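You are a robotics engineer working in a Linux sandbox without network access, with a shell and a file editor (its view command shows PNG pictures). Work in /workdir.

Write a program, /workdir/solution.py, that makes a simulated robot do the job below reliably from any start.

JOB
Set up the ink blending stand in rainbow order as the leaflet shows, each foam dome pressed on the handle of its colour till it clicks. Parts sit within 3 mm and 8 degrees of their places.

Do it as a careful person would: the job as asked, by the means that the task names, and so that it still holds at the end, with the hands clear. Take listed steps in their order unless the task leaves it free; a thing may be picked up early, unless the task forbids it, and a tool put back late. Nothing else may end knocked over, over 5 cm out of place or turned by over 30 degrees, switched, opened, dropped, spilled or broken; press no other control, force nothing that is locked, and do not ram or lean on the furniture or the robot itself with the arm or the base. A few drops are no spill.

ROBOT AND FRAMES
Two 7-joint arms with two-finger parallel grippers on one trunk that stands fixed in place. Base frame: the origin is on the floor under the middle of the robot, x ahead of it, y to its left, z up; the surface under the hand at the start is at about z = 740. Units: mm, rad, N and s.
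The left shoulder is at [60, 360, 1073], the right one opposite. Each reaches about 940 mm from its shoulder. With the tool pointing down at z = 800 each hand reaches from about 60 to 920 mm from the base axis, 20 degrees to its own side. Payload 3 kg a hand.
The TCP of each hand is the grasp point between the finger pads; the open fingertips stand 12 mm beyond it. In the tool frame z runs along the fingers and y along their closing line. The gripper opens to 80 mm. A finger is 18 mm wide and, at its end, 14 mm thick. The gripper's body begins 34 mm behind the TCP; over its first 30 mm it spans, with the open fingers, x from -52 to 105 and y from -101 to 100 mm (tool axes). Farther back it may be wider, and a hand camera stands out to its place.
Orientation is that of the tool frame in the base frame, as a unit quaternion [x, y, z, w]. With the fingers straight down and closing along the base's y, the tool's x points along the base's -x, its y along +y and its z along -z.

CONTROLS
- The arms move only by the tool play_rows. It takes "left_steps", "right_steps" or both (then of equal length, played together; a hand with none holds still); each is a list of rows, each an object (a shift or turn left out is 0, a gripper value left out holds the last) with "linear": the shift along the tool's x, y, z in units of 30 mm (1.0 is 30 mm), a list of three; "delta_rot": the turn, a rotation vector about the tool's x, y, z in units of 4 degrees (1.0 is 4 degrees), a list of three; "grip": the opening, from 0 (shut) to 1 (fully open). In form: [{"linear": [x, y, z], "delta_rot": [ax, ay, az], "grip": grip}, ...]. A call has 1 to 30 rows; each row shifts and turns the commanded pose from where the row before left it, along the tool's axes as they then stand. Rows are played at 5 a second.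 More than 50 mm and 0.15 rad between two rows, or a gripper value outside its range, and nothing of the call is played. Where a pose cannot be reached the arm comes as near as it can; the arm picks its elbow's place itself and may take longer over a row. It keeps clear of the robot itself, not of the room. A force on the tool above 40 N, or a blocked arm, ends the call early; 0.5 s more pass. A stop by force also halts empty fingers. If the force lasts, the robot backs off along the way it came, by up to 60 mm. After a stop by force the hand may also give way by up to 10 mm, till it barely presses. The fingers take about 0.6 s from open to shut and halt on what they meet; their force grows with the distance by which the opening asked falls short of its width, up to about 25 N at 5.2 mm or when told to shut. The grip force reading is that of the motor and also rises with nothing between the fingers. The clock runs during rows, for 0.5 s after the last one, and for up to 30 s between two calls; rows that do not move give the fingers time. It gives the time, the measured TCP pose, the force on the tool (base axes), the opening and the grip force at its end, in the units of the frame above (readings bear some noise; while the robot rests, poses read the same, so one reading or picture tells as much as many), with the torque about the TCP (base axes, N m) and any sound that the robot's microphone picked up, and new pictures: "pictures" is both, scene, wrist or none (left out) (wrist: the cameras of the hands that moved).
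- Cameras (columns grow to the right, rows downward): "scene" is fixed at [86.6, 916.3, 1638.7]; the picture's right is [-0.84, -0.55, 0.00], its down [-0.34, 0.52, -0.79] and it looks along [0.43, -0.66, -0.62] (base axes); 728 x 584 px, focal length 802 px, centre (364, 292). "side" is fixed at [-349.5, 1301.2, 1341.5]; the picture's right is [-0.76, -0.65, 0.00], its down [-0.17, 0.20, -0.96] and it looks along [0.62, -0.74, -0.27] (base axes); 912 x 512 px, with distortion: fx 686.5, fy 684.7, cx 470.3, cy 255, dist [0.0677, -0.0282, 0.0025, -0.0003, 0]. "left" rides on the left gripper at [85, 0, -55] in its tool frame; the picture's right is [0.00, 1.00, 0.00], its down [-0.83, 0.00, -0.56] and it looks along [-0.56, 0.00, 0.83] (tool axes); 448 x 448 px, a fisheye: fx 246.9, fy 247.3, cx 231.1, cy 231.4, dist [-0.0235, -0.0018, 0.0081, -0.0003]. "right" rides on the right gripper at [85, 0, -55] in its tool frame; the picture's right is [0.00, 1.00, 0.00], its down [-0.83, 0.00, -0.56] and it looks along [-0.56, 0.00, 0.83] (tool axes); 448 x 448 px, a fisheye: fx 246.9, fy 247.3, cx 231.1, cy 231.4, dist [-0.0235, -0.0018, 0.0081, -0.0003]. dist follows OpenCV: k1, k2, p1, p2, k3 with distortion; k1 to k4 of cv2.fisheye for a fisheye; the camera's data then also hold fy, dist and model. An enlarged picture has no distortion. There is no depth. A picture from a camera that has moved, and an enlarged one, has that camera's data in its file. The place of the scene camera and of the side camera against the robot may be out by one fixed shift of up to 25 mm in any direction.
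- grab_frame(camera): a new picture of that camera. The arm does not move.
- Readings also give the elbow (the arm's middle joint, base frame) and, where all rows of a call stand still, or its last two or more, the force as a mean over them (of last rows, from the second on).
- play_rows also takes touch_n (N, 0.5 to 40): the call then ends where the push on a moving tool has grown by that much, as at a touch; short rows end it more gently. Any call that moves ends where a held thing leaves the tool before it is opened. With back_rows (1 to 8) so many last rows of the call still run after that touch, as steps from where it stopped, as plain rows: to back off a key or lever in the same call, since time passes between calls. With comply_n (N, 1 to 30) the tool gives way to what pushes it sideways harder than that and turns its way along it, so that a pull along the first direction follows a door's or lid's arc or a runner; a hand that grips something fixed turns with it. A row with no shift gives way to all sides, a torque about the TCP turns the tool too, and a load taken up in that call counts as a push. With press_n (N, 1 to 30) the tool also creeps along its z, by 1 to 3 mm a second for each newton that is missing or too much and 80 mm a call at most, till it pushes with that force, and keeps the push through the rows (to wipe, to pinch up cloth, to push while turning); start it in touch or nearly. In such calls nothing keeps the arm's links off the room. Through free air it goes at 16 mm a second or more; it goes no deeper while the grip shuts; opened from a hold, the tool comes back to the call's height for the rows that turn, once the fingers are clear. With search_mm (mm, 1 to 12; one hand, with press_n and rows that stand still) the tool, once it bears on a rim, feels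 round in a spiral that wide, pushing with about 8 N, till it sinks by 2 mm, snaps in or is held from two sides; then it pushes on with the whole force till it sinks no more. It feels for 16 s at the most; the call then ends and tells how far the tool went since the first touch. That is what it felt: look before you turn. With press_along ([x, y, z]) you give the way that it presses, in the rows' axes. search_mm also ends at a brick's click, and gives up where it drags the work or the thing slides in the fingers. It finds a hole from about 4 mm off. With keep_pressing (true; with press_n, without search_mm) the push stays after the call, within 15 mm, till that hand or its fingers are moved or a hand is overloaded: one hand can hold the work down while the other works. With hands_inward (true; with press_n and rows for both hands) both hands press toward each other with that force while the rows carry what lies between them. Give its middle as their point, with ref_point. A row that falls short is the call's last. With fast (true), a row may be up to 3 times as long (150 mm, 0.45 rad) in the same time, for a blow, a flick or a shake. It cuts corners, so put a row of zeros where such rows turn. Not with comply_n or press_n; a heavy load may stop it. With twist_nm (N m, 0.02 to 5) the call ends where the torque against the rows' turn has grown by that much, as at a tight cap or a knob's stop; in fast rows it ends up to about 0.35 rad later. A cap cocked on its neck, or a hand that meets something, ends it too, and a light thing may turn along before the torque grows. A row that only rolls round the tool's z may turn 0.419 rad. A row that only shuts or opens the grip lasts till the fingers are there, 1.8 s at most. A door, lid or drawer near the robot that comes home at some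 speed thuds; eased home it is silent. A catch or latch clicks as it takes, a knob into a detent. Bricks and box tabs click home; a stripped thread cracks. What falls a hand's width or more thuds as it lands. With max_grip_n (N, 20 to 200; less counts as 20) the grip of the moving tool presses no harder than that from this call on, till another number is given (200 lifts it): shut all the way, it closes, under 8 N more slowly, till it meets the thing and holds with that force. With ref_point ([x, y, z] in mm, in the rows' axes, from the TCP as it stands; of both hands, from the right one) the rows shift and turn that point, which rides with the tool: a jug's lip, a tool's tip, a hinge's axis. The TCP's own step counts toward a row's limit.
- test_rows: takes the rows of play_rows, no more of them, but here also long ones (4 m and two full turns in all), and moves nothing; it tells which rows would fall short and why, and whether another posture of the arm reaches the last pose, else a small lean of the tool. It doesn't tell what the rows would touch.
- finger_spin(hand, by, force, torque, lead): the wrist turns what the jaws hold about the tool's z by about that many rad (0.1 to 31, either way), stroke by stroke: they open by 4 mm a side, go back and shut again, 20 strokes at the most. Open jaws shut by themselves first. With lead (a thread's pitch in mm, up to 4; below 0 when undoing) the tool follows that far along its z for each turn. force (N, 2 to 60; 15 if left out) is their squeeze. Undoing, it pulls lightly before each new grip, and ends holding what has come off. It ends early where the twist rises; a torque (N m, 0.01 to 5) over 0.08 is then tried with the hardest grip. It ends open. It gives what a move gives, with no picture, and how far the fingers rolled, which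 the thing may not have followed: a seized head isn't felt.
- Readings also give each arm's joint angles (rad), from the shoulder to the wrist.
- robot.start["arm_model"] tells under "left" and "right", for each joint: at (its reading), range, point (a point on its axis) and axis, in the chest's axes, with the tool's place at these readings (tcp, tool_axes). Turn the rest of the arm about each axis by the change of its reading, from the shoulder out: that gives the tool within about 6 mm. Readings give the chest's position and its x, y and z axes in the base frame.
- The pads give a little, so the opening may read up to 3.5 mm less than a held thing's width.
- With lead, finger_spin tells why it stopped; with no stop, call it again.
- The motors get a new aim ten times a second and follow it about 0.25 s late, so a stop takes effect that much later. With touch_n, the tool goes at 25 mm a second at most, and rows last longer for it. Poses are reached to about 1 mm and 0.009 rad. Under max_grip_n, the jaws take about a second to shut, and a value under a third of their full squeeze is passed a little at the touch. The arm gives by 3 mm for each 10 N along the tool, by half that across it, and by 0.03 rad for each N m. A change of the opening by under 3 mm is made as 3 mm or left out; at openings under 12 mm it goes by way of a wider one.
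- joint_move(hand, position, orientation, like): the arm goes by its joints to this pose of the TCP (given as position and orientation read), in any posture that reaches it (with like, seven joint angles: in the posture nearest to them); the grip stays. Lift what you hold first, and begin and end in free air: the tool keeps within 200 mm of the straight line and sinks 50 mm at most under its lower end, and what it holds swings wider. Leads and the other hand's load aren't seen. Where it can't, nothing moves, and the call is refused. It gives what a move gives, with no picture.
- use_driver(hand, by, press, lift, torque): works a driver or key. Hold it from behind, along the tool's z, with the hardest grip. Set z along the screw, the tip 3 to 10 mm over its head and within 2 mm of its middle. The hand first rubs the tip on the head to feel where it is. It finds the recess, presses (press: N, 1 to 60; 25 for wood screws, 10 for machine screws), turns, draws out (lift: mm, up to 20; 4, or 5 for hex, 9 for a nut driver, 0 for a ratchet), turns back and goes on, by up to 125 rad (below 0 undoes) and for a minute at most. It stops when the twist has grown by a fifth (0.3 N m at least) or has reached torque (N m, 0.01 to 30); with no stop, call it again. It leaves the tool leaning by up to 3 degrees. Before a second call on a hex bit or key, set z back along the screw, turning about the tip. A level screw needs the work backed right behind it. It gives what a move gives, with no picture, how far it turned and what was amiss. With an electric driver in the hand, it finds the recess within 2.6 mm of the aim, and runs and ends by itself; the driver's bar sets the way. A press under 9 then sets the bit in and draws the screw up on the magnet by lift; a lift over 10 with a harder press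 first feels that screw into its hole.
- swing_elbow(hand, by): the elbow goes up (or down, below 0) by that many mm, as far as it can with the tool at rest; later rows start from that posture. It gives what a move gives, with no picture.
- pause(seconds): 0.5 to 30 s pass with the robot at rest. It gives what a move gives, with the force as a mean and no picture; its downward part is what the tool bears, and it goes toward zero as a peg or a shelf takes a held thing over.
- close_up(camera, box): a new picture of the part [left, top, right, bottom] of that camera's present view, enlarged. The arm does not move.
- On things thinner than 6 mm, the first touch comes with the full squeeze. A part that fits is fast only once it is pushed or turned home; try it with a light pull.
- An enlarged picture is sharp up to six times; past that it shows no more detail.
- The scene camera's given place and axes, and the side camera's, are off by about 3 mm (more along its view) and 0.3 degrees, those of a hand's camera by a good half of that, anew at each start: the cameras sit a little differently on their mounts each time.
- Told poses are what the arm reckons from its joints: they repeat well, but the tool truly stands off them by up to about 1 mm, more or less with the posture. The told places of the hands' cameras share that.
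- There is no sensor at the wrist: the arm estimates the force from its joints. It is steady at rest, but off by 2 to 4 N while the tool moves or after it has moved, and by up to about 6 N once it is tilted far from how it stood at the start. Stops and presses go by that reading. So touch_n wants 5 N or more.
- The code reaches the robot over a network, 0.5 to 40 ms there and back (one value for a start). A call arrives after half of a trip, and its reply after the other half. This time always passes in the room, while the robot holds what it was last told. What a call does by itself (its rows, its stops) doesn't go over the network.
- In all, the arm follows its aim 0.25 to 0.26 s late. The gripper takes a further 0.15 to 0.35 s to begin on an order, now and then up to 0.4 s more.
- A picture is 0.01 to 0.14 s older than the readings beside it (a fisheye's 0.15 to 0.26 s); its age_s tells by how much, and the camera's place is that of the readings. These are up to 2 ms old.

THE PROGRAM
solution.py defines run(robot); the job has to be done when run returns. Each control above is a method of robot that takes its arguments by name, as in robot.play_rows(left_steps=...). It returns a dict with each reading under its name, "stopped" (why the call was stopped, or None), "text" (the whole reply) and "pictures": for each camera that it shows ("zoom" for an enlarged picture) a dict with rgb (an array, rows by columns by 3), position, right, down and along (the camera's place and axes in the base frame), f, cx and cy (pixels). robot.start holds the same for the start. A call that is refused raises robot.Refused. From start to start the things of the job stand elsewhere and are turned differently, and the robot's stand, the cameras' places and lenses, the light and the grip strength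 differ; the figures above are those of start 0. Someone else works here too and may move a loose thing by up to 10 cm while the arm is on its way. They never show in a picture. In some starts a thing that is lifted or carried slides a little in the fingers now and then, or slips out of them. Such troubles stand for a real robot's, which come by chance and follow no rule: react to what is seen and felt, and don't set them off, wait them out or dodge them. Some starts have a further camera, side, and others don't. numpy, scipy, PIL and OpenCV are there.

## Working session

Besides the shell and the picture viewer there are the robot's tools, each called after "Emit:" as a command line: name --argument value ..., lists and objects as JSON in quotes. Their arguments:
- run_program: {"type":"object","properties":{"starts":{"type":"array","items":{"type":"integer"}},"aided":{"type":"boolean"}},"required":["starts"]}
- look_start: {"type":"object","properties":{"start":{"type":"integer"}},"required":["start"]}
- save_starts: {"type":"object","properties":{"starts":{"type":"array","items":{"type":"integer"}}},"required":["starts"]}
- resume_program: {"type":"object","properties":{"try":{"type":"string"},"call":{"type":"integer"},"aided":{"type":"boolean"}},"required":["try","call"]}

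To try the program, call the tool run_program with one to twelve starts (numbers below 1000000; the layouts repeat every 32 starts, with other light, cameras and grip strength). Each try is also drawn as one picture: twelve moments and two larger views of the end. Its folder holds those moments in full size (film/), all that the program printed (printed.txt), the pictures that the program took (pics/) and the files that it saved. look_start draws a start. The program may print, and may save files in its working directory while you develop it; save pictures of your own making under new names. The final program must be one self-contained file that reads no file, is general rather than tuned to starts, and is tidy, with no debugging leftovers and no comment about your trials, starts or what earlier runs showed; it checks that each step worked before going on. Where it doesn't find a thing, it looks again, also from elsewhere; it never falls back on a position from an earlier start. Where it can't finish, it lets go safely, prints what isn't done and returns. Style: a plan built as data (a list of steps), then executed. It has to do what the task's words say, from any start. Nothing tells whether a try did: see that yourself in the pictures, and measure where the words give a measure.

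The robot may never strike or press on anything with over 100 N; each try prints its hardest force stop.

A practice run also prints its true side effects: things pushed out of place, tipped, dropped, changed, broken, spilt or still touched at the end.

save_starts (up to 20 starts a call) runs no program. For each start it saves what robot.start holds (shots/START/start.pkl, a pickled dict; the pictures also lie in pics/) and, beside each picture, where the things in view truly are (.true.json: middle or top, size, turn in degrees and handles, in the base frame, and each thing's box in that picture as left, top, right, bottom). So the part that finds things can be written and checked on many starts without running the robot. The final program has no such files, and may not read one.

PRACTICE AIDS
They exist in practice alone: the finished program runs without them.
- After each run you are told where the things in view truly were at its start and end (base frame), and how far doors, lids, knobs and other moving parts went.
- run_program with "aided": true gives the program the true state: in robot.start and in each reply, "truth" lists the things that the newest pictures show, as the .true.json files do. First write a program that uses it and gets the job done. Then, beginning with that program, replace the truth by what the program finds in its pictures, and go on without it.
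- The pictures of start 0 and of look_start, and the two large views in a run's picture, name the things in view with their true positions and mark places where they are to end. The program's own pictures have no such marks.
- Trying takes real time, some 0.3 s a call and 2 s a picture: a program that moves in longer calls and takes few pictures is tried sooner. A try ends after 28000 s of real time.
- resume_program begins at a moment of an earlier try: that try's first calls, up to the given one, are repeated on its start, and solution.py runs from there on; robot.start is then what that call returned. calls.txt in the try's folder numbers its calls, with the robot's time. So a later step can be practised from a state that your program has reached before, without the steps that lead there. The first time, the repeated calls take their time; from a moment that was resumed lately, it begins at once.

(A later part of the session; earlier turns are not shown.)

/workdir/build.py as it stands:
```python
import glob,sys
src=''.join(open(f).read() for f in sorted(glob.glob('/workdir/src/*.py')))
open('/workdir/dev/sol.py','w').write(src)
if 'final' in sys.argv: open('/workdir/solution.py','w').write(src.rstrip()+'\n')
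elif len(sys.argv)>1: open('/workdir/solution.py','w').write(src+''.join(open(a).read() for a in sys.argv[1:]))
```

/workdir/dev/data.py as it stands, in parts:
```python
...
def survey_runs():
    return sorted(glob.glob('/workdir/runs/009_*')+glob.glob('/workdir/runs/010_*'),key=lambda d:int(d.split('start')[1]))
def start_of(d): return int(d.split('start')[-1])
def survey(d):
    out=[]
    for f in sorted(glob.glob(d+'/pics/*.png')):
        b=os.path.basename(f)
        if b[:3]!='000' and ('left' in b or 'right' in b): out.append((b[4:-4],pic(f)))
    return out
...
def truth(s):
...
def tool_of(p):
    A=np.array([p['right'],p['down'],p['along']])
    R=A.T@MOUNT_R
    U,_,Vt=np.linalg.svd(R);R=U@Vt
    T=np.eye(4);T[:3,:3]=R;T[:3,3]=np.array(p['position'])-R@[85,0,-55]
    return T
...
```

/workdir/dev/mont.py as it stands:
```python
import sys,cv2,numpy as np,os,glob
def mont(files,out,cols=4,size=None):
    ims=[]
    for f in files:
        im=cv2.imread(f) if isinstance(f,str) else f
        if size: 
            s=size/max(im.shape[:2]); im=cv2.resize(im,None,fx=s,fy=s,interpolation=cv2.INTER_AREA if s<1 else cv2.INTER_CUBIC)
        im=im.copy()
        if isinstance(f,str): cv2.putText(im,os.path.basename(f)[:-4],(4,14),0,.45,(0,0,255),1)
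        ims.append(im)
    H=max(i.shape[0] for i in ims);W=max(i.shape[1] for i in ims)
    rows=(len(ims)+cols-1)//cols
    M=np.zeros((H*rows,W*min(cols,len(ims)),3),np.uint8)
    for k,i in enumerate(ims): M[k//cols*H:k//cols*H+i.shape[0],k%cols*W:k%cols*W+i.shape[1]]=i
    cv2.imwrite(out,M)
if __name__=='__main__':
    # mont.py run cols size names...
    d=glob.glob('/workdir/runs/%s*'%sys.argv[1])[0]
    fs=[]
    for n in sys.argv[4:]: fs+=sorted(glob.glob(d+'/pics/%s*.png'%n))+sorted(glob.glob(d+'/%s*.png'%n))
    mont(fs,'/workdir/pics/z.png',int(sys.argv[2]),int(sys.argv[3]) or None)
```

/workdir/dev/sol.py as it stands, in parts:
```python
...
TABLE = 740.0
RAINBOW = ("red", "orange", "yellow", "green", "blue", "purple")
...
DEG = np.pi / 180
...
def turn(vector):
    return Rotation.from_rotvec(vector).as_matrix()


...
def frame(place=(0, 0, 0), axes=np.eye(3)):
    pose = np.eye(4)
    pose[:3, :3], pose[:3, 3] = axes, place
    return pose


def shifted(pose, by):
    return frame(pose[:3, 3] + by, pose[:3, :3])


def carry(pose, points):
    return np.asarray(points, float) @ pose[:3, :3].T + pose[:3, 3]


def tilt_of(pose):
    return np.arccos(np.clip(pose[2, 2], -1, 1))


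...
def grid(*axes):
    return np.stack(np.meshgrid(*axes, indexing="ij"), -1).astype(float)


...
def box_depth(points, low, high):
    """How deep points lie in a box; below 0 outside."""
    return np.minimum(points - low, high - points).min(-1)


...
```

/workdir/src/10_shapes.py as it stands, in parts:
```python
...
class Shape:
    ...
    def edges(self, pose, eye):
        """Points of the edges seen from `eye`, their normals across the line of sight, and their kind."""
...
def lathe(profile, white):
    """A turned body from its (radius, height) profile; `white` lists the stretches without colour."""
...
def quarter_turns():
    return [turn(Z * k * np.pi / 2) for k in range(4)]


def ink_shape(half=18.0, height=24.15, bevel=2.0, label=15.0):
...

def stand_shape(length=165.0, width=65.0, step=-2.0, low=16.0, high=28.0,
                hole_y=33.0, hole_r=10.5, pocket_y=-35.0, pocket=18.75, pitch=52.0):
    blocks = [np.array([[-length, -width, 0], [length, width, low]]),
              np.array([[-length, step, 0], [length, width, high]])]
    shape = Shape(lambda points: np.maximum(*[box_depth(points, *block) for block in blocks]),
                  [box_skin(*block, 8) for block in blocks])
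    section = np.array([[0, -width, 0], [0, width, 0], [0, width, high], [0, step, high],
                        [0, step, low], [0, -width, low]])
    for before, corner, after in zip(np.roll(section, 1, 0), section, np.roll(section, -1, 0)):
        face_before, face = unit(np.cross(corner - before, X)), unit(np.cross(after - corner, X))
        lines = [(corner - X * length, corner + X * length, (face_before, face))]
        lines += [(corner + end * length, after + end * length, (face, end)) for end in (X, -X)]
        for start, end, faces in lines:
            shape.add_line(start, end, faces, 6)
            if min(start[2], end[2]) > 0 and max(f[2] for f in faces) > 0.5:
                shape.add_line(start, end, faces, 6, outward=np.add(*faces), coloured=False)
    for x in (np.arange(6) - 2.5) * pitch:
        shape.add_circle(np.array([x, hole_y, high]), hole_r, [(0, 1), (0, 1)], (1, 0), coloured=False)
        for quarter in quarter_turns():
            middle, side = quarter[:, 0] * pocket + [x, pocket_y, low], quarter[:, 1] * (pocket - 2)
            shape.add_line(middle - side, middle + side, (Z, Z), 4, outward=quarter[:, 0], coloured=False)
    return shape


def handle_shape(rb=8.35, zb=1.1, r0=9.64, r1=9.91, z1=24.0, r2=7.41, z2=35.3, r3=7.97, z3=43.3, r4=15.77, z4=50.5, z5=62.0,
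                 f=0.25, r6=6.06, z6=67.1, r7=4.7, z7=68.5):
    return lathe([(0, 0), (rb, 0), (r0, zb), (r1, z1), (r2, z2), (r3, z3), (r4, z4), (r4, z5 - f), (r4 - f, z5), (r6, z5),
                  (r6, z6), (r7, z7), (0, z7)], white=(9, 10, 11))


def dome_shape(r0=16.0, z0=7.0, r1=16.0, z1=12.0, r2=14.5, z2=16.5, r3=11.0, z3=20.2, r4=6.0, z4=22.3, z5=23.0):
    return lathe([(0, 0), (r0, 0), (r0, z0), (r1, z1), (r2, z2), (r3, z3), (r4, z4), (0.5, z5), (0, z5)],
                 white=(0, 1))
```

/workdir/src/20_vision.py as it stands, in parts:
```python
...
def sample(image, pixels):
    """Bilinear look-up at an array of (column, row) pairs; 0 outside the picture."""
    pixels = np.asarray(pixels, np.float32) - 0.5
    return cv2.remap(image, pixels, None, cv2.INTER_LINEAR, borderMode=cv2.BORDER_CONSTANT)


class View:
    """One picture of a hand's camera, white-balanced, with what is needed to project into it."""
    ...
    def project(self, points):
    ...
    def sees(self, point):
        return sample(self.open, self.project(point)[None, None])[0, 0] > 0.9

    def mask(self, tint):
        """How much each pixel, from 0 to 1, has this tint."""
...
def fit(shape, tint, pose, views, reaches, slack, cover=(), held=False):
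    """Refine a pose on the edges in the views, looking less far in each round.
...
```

View /workdir/pics/z.png

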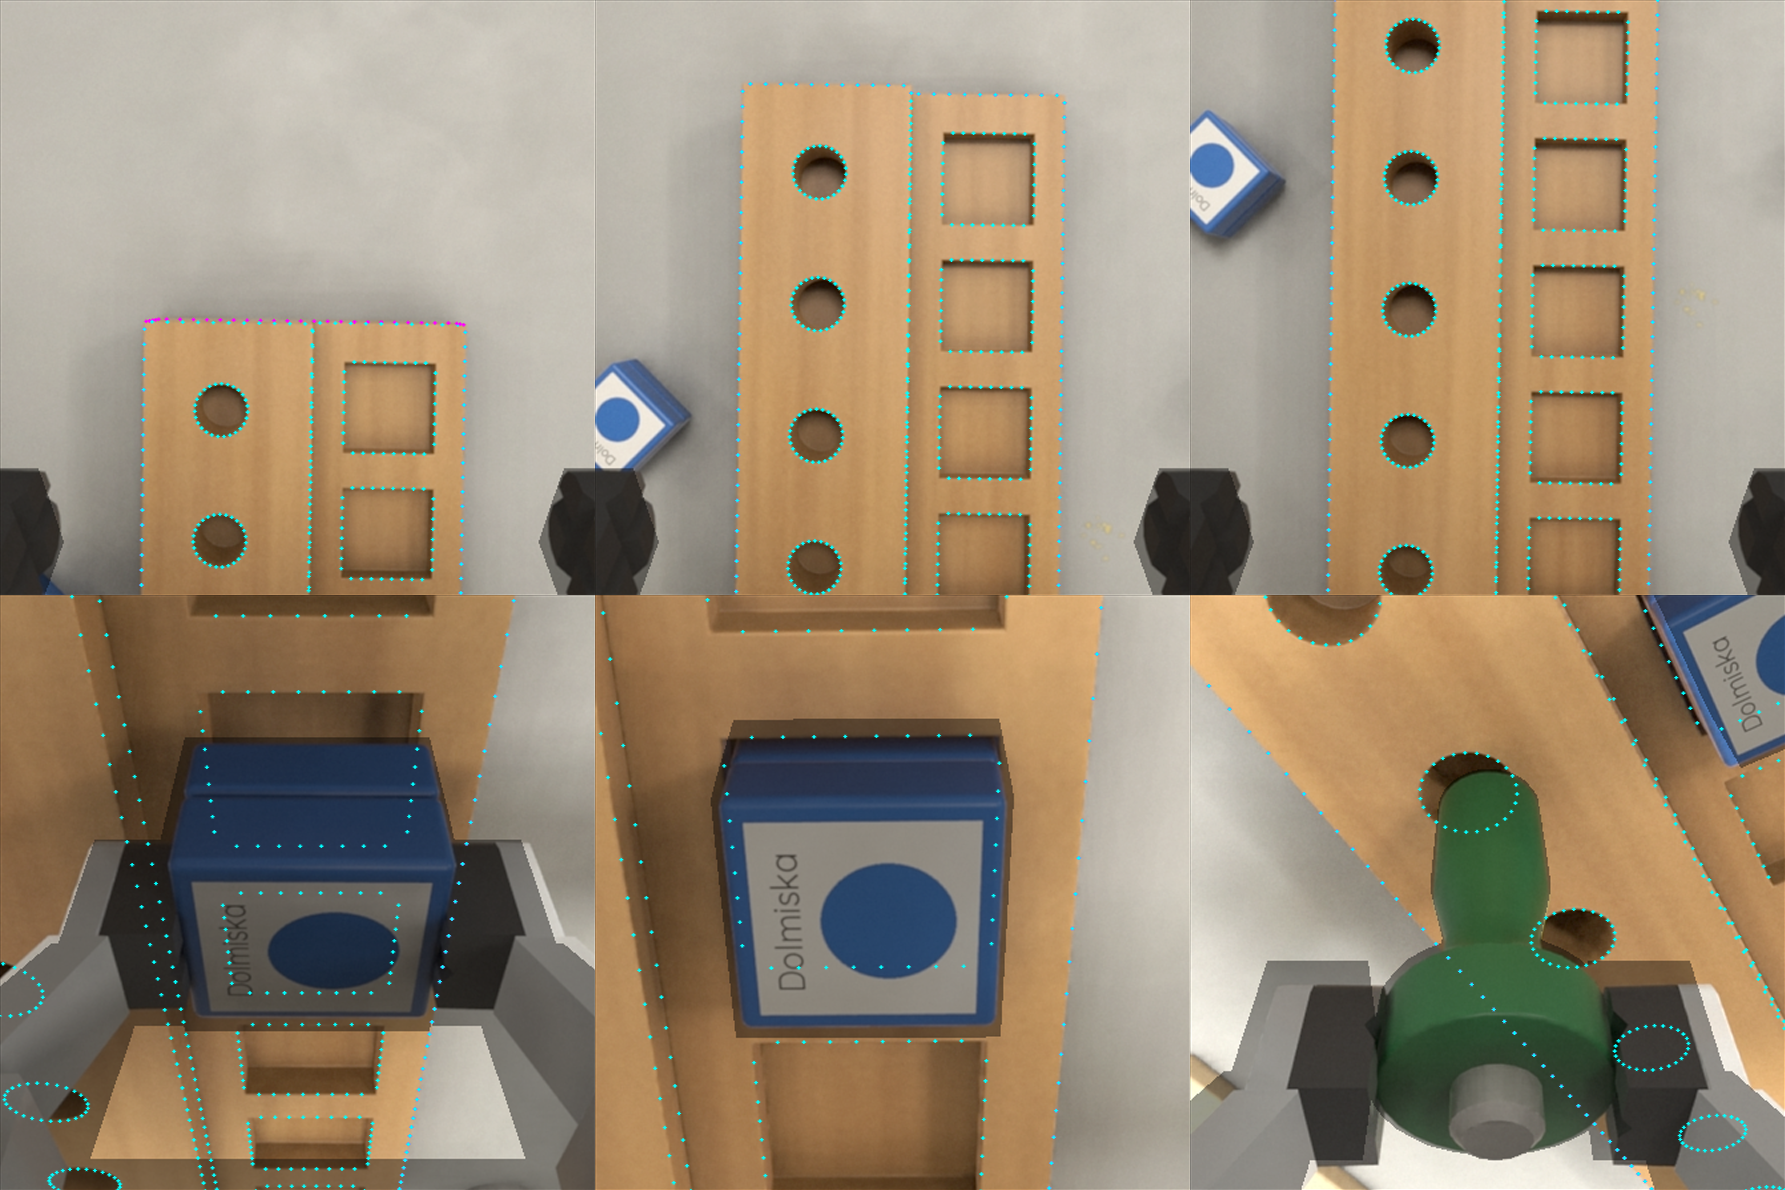

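```bash
cd /workdir; python3 - <<'E'
p='src/10_shapes.py';s=open(p).read()
s=s.replace('''def stand_shape(length=165.0, width=65.0, step=-2.0, low=16.0, high=28.0,
                hole_y=33.0, hole_r=10.5, pocket_y=-35.0, pocket=18.75, pitch=52.0):''','''def stand_shape(length=164.75, width=64.85, step=-1.85, low=17.9, high=28.0,
                hole_y=34.0, hole_r=10.52, pocket_y=-34.0, pocket=18.8, pitch=52.0):''')
i=s.index('def dome_shape')
s=s[:i]+'''def dome_shape(r0=15.83, z0=7.18, r1=15.9, z1=13.9, r2=13.4, z2=18.9, r4=7.5, z4=22.0, z5=23.0):
    return lathe([(0, 0), (r0, 0), (r0, z0), (r1, z1), (r2, z2), (r4, z4), (0.5, z5), (0, z5)], white=(0, 1))


SHAPES = {"ink": ink_shape(), "handle": handle_shape(), "dome": dome_shape(), "stand": stand_shape()}

'''
open(p,'w').write(s)
E
cat >> src/20_vision.py <<'E'

def search(shape, tint, rests, centre, radius, views):
    """The pose, out of resting poses slid over a grid around `centre`, that fits the outlines best."""
    steps = np.arange(-radius, radius + 1, 3.5)
    shifts = grid(steps, steps, [0]).reshape(-1, 3)
    best = (-np.inf, None)
    for rest in rests:
        pose = shifted(rest, (centre - carry(rest, shape.middle)) * [1, 1, 0])
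        middle = carry(pose, shape.middle)
        gain, count = np.zeros(len(shifts)), 10.0
        for view in views:
            points, normals, coloured = shape.edges(pose, view.eye)
            points, normals = points[coloured][::2], normals[coloured][::2]
            slide = (view.project(middle + shifts) - view.project(middle))[:, None]
            inner, outer = (view.project(points + normals * gap) + slide for gap in (-2.2, 2.2))
            free = sample(view.open, outer)
            gain += ((sample(view.mask(tint), inner) - sample(view.mask(tint), outer)) * free).sum(1)
            count += free.sum(1)
        score = gain / count
        if score.max() > best[0]:
            best = (score.max(), shifted(pose, shifts[score.argmax()]))
    return best[1]


def mosaic(views, layers, places):
    """Mean of picture layers over the views at a grid of places; near views count most."""
    total, weights = 0.0, 1e-3
    for view in views:
        pixels = view.project(places)
        weight = sample(view.open, pixels) / (1 + (np.linalg.norm(places - view.eye, axis=-1) / 450) ** 6)
        total = total + np.array([sample(layer, pixels) for layer in layers(view)]) * weight
        weights = weights + weight
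    return total / weights, weights


def best_rectangle(evidence, places, size, rim, yaws):
    """Pose on the table of the rectangle that has the most evidence inside and the least in its rim."""
    cell = places[1, 0, 0] - places[0, 0, 0]
    steps = np.arange(-round(max(size) * 0.8 / cell), round(max(size) * 0.8 / cell) + 1) * cell
    best = (-np.inf, None)
    for yaw in yaws:
        local = np.abs(grid(steps, steps, [0])[:, :, 0] @ turn(Z * yaw))[..., :2] - np.divide(size, 2)
        inside, wider = (np.clip(0.5 - (local - margin).max(-1) / cell, 0, 1) for margin in (0, rim))
        kernel = inside / inside.sum() - (wider - inside) / (wider - inside).sum()
        score = cv2.filter2D(evidence.astype(np.float32), -1, kernel, borderType=cv2.BORDER_CONSTANT)
        if score.max() > best[0]:
            x, y, _ = places.reshape(-1, 3)[score.argmax()]
            best = (score.max(), frame((x, y, TABLE), turn(Z * yaw)))
    return best


def table_white(pictures):
    """The colour of the bare table, which fills most of the upper part of a hand's picture."""
    pixels = np.concatenate([p["rgb"][15:130, 110:350].reshape(-1, 3) for p in pictures]).astype(float) + 1
    blueness = pixels[:, 2] / pixels[:, 0]
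    return np.median(pixels[blueness > np.median(blueness) - 0.08], 0)


def camera_offset(views):
    """How far the camera sits off its told place, in tool axes, judged by the two open finger pads."""
    view = views[0]
    brightest = np.max([cv2.GaussianBlur(v.rgb.mean(-1), (0, 0), 0.7) for v in views], 0)
    across, pads = np.zeros((3, 3)), np.zeros(3)
    for side in (1, -1):
        pad = np.array([2.1, side * (view.opening / 2 + 4), 1.2])
        corner = view.project(carry(view.tool, pad)).astype(int) - 42
        patch = brightest[corner[1]:corner[1] + 84, corner[0]:corner[0] + 84]
        dark = np.clip((1.9 - patch / np.median(patch[36:48, 36:48])) / 0.5 + 0.5, 0, 1)
        labels = cv2.connectedComponents((dark > 0).astype(np.uint8))[1]
        dark = dark * (labels == np.bincount(labels[36:48, 36:48].ravel()).argmax())
        pixel = corner + 0.5 + (np.indices(dark.shape)[::-1] * dark).sum((1, 2)) / dark.sum()
        ray = view.ray(pixel) @ view.tool[:3, :3]
        across += np.eye(3) - np.outer(ray, ray)
        pads += (np.eye(3) - np.outer(ray, ray)) @ pad
    offset = np.linalg.solve(across, pads) - carry(np.linalg.inv(view.tool), view.eye)
    return offset if np.linalg.norm(offset) < 8 else np.zeros(3)

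E
cat > src/30_world.py <<'E'

# ---------------------------------------------------------------- what is known of the table

BOARD_SIZE, BOARD_TOP = (222, 228), 9.0
RAILS = [((-6, -100, 0), (29, 100, 23)), ((62, -100, 0), (97, 100, 23))]
LEAFLET_WIDTH, LEAFLET_DEPTH, LEAFLET_SLOPE = 420, 150, 1.73
AREA = grid(np.arange(280, 1140, 4), np.arange(-1020, 640, 4), [TABLE])[:, :, 0]
LOOSE = np.array([8, 8, 8, 0.3, 0.3, 0.3])
FLAT = np.array([8, 8, 2, 0.004, 0.004, 0.2])


@dataclass(eq=False)
class Part:
    kind: str
    colour: str
    pose: np.ndarray = None
    done: bool = False
    setbacks: int = 0

    @property
    def shape(self):
        return SHAPES[self.kind]

    @property
    def middle(self):
        return carry(self.pose, self.shape.middle)

    def lumps(self, grown=1.0):
        middle = self.shape.middle
        return [carry(self.pose, middle + (lump - middle) * grown) for lump in self.shape.lumps]

    def __str__(self):
        return f"{self.colour} {self.kind}"


def resting_poses(kind, floors, upset):
    """The ways in which a part can rest on floors of these heights; `upset` adds those after a fall."""
    ways = {"ink": [(0, 15, 90)], "handle": [(0, 360, 360), (83, 20, 360)], "dome": [(0, 360, 360)]}[kind]
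    if upset:
        ways += {"ink": [(90, 20, 360), (180, 15, 90)], "handle": [(25, 45, 360)],
                 "dome": [(180, 360, 360), (30, 60, 360), (90, 45, 360), (135, 45, 360)]}[kind]
    axes = [turn(Z * yaw * DEG) @ turn(Y * tilt * DEG) for tilt, step, last in ways for yaw in range(0, last, step)]
    return [frame(Z * (floor - (SHAPES[kind].skin @ a[2]).min()), a) for a in axes for floor in floors]


def nearest_views(views, point, count):
    seeing = [view for view in views if view.sees(point)]
    return sorted(seeing, key=lambda view: np.linalg.norm(view.eye - point) / view.focal[0])[:count]


class World:
    def __init__(self):
        self.parts = [Part(kind, colour) for kind in ("ink", "handle", "dome") for colour in RAINBOW]
        self.stand = None
        self.blocks = []
        self.leaflet = None
        self.back_wall = self.right_wall = None
        self.bare = None

    def part(self, kind, colour):
        return next(p for p in self.parts if (p.kind, p.colour) == (kind, colour))

    def find_room(self, views):
        """Walls, leaflet, boards with their rails, and the bare stretches of the table."""
        (light, colourful, board), seen = mosaic(
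            views, lambda v: (np.log(v.rgb.mean(-1) + 0.02), v.hsv[..., 1], v.mask("board")), AREA)
        self.bare = (colourful < 0.18) & (light > -0.9) & (seen > 0.3)
        xs, ys = AREA[:, 0, 0], AREA[0, :, 1]
        rise = np.zeros_like(light)
        rise[1:-1] = np.clip(light[2:] - light[:-2], -0.15, 0.15) * (xs[1:-1, None] > 740) * self.bare[2:]
        self.leaflet = best_rectangle(rise, AREA, (8, LEAFLET_WIDTH), 20, np.arange(-12, 13) * DEG)[1]

        def groove(profile, places, first, last):
            depth = np.minimum(np.roll(profile, 5), np.roll(profile, -5)) - profile
            return places[np.argmax(np.where((places > first) & (places < last), depth, -9))]

        beside = (np.abs(ys - self.leaflet[1, 3]) > 300) & (ys > -700) & (ys < 450)
        self.back_wall = groove(np.median(light[:, beside], 1), xs, self.leaflet[0, 3] + LEAFLET_DEPTH, 1115)
        self.right_wall = groove(np.median(light[(xs > 400) & (xs < 950)], 0), ys, -995, -620)

        self.blocks = []
        half = np.array([*BOARD_SIZE, 0]) / 2
        for _ in range(2):
            score, pose = best_rectangle(board, AREA, BOARD_SIZE, 14, np.arange(-45, 45, 1.5) * DEG)
            if score > 0.25:
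                self.blocks.append((pose, -half, half + Z * BOARD_TOP))
                self.blocks += self.rails_on(pose, views)
                board = board * (np.linalg.norm(AREA - pose[:3, 3], axis=-1) > 160)

    @staticmethod
    def rails_on(board, views):
        holes = np.array([[(low[0] + high[0]) / 2, y, high[2]] for low, high in RAILS for y in (-68, 0, 68)])
        poses = [board @ frame(axes=quarter) for quarter in quarter_turns()]
        places = np.array([carry(pose, np.vstack([holes, holes + Y * 24])) for pose in poses])
        light = mosaic(views, lambda v: [v.rgb.mean(-1)], places)[0][0]
        darkening = np.median(1 - light[:, :6] / light[:, 6:], 1)
        pose = poses[darkening.argmax()]
        return [(pose, np.array(low), np.array(high)) for low, high in RAILS if darkening.max() > 0.2]

    def find_stand(self, views, cover=()):
        """Look for the stand anywhere in the views; tell whether it was found."""
        places = AREA + Z * 20
        tints = ("stand", *(RAINBOW if any(p.done for p in self.parts) else ()))
        (wood,), seen = mosaic(views, lambda v: [np.max([v.mask(t) for t in tints], 0)], places)
        evidence = (wood - 0.5) * np.minimum(seen * 5, 1)
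        pose = best_rectangle(evidence, places, (332, 132), 16, np.arange(0, 180, 2) * DEG)[1]
        poses = [pose, pose @ frame(axes=turn(Z * np.pi))]
        if self.stand is None:
            holes = np.array([carry(p, [[x, 34, 28] for x in np.arange(-130, 131, 52)]) for p in poses])
            pose = poses[mosaic(views, lambda v: [v.rgb.mean(-1)], holes)[0][0].mean(1).argmin()]
        else:
            pose = max(poses, key=lambda p: p[:3, 0] @ self.stand[:3, 0])
        pose, support = fit(SHAPES["stand"], "stand", pose, views, (10, 6, 4, 2.5, 2), FLAT, cover)
        if support > 0.4:
            self.move_stand(pose)
        return support > 0.4

    def move_stand(self, pose):
        pose = frame((*pose[:2, 3], TABLE), turn(Z * np.arctan2(pose[1, 0], pose[0, 0])))
        for part in self.parts:
            if part.done:
                part.pose = pose @ np.linalg.inv(self.stand) @ part.pose
        self.stand = pose

    def find_parts(self, wanted, views, upset=False):
        """Look for these parts anywhere in the views; those that are not found get no pose."""
        for part in wanted:
            part.pose = None
        colours = sorted({part.colour for part in wanted})
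        levels = np.array([mosaic(views, lambda v: [v.mask(c) for c in colours], AREA + Z * height)[0]
                           for height in (12, 24, 38, 58)])
        floor = self.floor_height(AREA)
        in_front = box_depth(carry(np.linalg.inv(self.leaflet), AREA)[..., :2],
                             (5, -LEAFLET_WIDTH / 2), (400, LEAFLET_WIDTH / 2)) < 0
        for colour, votes in zip(colours, levels.swapaxes(0, 1)):
            votes = np.max([cv2.GaussianBlur(v, (0, 0), 1.8) for v in votes], 0) * in_front
            peaks = np.argwhere((votes == cv2.dilate(votes, np.ones((9, 9)))) & (votes > 0.2))
            finds = []
            for i, j in sorted(peaks, key=lambda peak: -votes[tuple(peak)])[:8]:
                near = floor[max(i - 5, 0):i + 6, max(j - 5, 0):j + 6]
                floors = {near.min(), min(near.max(), TABLE + BOARD_TOP), *([floor[i, j]] if upset else [])}
                chosen = nearest_views(views, AREA[i, j] + Z * 25, 4)
                for part in wanted:
                    if part.colour == colour and chosen:
                        start = search(part.shape, colour, resting_poses(part.kind, floors, upset),
                                       AREA[i, j], 28 if part.kind == "handle" else 17.5, chosen)
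                        finds.append((*fit(part.shape, colour, start, chosen, (5, 4, 3, 2), LOOSE), part))
            for pose, support, part in sorted(finds, key=lambda find: -find[1]):
                middle = carry(pose, part.shape.middle)
                taken = any(other.colour == colour and other.pose is not None
                            and other.shape.depth(carry(np.linalg.inv(other.pose), middle)) > -7
                            for other in self.parts)
                if part.pose is None and support > 0.55 and not taken:
                    part.pose = pose
                    part.dbg = (support, sorted([round(f[1], 2) for f in finds if f[2] is part])[::-1])

    def floor_height(self, places):
        """Height of the table, a board, a rail or the stand under these places."""
        height = np.full(places.shape[:-1], TABLE)
        stand = [(self.stand, lump.min(0), lump.max(0)) for lump in SHAPES["stand"].lumps]
        for pose, low, high in self.blocks + stand:
            over = box_depth(carry(np.linalg.inv(pose), places)[..., :2], low[:2], high[:2]) > 0
            height[over] = np.maximum(height[over], TABLE + high[2])
        return height

E
python3 build.py; cat > dev/t9.py <<'E'
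import sys,time,pickle; sys.path.insert(0,'/workdir/dev')
from data import *; import sol as S
from mont import mont
def views_of(d):
    V=survey(d);out=[]
    for h in ('left','right'):
        P=[p for k,p in V if k==h]
        white=S.table_white(P)
        off=S.camera_offset([S.View(p,tool_of(p),80,np.zeros(3),white) for p in P])
        out+=[S.View(p,tool_of(p),80,off,white) for p in P]
        print(' ',h,white,off.round(2),end='')
    print()
    return out
if __name__=='__main__':
  for d in survey_runs():
    s=start_of(d)
    if sys.argv[1:] and str(s) not in sys.argv[1:]: continue
    t0=time.time();print('start',s)
    views=views_of(d);W=S.World();W.find_room(views);t1=time.time()
    ok=W.find_stand(views);t2=time.time();W.find_parts(W.parts,views);T=truth(s)
    yaw=lambda p:np.degrees(np.arctan2(p[1,0],p[0,0]))
    print('  leaflet',W.leaflet[:2,3],round(yaw(W.leaflet)),'walls',W.back_wall,W.right_wall,'blocks',[(b[0][:2,3].tolist(),round(yaw(b[0]))) for b in W.blocks[:]if b[2][2]<10],len(W.blocks),'stand err',(W.stand[:2,3]-T['stand']['centre'][:2]).round(1),round((yaw(W.stand)-T['stand']['yaw']+180)%360-180,1),'t',np.round([t1-t0,t2-t1,time.time()-t2],1))
    E=[]
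    for p in W.parts:
        if p.pose is None: print('  MISSING',p);continue
        t=T.get((p.kind,p.colour))
        if t:
            e=p.middle-t['centre'];dt=np.degrees(S.tilt_of(p.pose))-t['tilt'];dy=(yaw(p.pose)-t['yaw']+45)%90-45 if p.kind=='ink' else 0
            E.append(e)
            if np.linalg.norm(e)>2.5 or abs(dt)>7 or abs(dy)>4 or p.dbg[0]<.7: print('  ',p,'err',e.round(1),'tilt',t['tilt'],round(dt),'yaw',round(dy),p.dbg[1])
        elif p.dbg[0]<.7: print('  ',p,p.dbg[1])
    print('  mean err',np.mean(E,0).round(2),np.std(E,0).round(2))
    pickle.dump(W,open('/workdir/dev/world%d.pkl'%s,'wb'))
E
cd dev; python3 t9.py 0 1 6
```

```text
start 0
  left [176. 173. 163.] [ 0.38 -2.3   0.98]  right [150. 145. 135.] [-1.73 -0.46 -0.9 ]
  leaflet [820. -88.] -1 walls 1032.0 -728.0 blocks [([668.0, 220.0], 0), ([668.0, -400.0], 0)] 4 stand err [-1.4  0.4] 0.3 t [1.8 1.2 4.1]
   red ink err [-1.7  1.5 -1.3] tilt 0 5 yaw 1 [np.float64(0.63), np.float64(0.17), np.float64(0.15)]
  MISSING orange ink
  MISSING yellow ink
   green ink err [-0.8  2.1 -2.6] tilt 0 2 yaw 0 [np.float64(0.63), np.float64(0.18), np.float64(0.18)]
  MISSING blue ink
   purple ink err [-0.7  1.8 -2.3] tilt 0 3 yaw 0 [np.float64(0.57), np.float64(0.19), np.float64(0.16)]
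   yellow handle err [ 2.5 -0.1  0.9] tilt 0 2 yaw 0 [np.float64(0.78), np.float64(0.41), np.float64(0.27)]
   green handle err [ 2.6 -0.  -1.3] tilt 0 1 yaw 0 [np.float64(0.94), np.float64(0.4), np.float64(0.31)]
   purple handle err [ 2.5  0.2 -1.4] tilt 0 1 yaw 0 [np.float64(0.95), np.float64(0.39), np.float64(0.25)]
   red dome err [-1.8  1.  -0.7] tilt 0 8 yaw 0 [np.float64(1.0), np.float64(0.56), np.float64(0.23)]
   orange dome err [ 2.5  0.5 -0.3] tilt 0 6 yaw 0 [np.float64(0.99), np.float64(0.44), np.float64(0.35)]
   yellow dome err [-1.8  0.9 -0.5] tilt 0 9 yaw 0 [np.float64(0.99), np.float64(0.4), np.float64(0.34)]
  mean err [ 0.77  0.69 -0.87] [1.84 0.74 0.93]
start 1
  left [162. 159. 148.] [-0.31 -0.62  1.73]  right [140. 139. 131.] [-0.3  -0.71  0.14]
  leaflet [ 816. -180.] -3 walls 1028.0 -828.0 blocks [([668.0, 120.0], 0), ([680.0, -484.0], 0)] 4 stand err [-0.8  2.3] 0.2 t [1.5 1.2 4.7]
   red ink err [ 0.5  3.4 -2.9] tilt 0 1 yaw 1 [np.float64(0.68), np.float64(0.16), np.float64(0.15)]
   orange ink err [-0.4  2.9 -4.2] tilt 0 2 yaw 1 [np.float64(0.66), np.float64(0.25), np.float64(0.16), np.float64(0.14)]
   yellow ink err [ 2.4  1.  -5.7] tilt 0 5 yaw 0 [np.float64(0.63), np.float64(0.19), np.float64(0.16)]
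   green ink err [-0.7  3.5 -2.4] tilt 0 3 yaw 0 [np.float64(0.72), np.float64(0.17), np.float64(0.13)]
   blue ink err [ 2.3  1.5 -5. ] tilt 0 2 yaw 0 [np.float64(0.58), np.float64(0.16), np.float64(0.16), np.float64(0.03)]
   purple ink err [ 0.8  4.3 -4.1] tilt 0 7 yaw 1 [np.float64(0.6), np.float64(0.2), np.float64(0.18)]
   red handle err [ 1.7 -0.1 -2.5] tilt 0 1 yaw 0 [np.float64(0.73), np.float64(0.37), np.float64(0.31)]
   green handle err [-0.   1.5  2.2] tilt 0 1 yaw 0 [np.float64(0.67), np.float64(0.37), np.float64(0.26)]
   red dome err [-1.9  3.  -0.6] tilt 0 9 yaw 0 [np.float64(0.96), np.float64(0.4), np.float64(0.28)]
   orange dome err [-1.5  1.7  2.1] tilt 0 13 yaw 0 [np.float64(0.87), np.float64(0.37), np.float64(0.34), np.float64(0.28)]
   yellow dome err [-1.9  2.8 -0.6] tilt 0 8 yaw 0 [np.float64(0.98), np.float64(0.49), np.float64(0.38)]
  mean err [ 0.37  1.68 -1.47] [1.43 1.5  2.46]
start 6
  left [160. 149. 137.] [-0.19  1.18 -2.9 ]  right [148. 141. 131.] [ 0.39 -1.55  2.63]
  leaflet [872. -12.] 2 walls 1084.0 -732.0 blocks [([720.0, -400.0], 0), ([728.0, 240.0], 6)] 4 stand err [1.  0.6] 0.3 t [1.5 1.1 6.8]
  MISSING red ink
  MISSING orange ink
  MISSING yellow ink
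   green ink err [-0.1  1.3 -2.7] tilt 0 2 yaw 0 [np.float64(0.56), np.float64(0.26), np.float64(0.24), np.float64(0.2)]
   blue ink err [-1.6  0.7 -2.3] tilt 0 0 yaw 1 [np.float64(0.68), np.float64(0.18), np.float64(0.15)]
  MISSING purple ink
   red handle err [ 2.7 -0.4  0.1] tilt 0 0 yaw 0 [np.float64(0.77), np.float64(0.43), np.float64(0.39)]
   orange handle err [ 3.5 -0.4 -1.8] tilt 83 1 yaw 0 [np.float64(0.94), np.float64(0.93), np.float64(0.39), np.float64(0.29), np.float64(0.27), np.float64(0.25), np.float64(0.25), np.float64(0.23)]
   green handle err [ 2.7  0.4 -0.1] tilt 83 0 yaw 0 [np.float64(0.9), np.float64(0.89), np.float64(0.44), np.float64(0.28)]
   purple handle err [ 2.8 -0.3  0.7] tilt 0 0 yaw 0 [np.float64(0.82), np.float64(0.37), np.float64(0.25)]
   orange dome err [ 3.7 -0.7  0.7] tilt 0 1 yaw 0 [np.float64(0.93), np.float64(0.53), np.float64(0.43), np.float64(0.39), np.float64(0.36), np.float64(0.24), np.float64(0.23), np.float64(0.0)]
   yellow dome err [-0.9  0.8 -1.5] tilt 0 9 yaw 0 [np.float64(0.99), np.float64(0.39), np.float64(0.36)]
  mean err [ 1.47  0.19 -0.65] [1.85 0.58 1.19]
```

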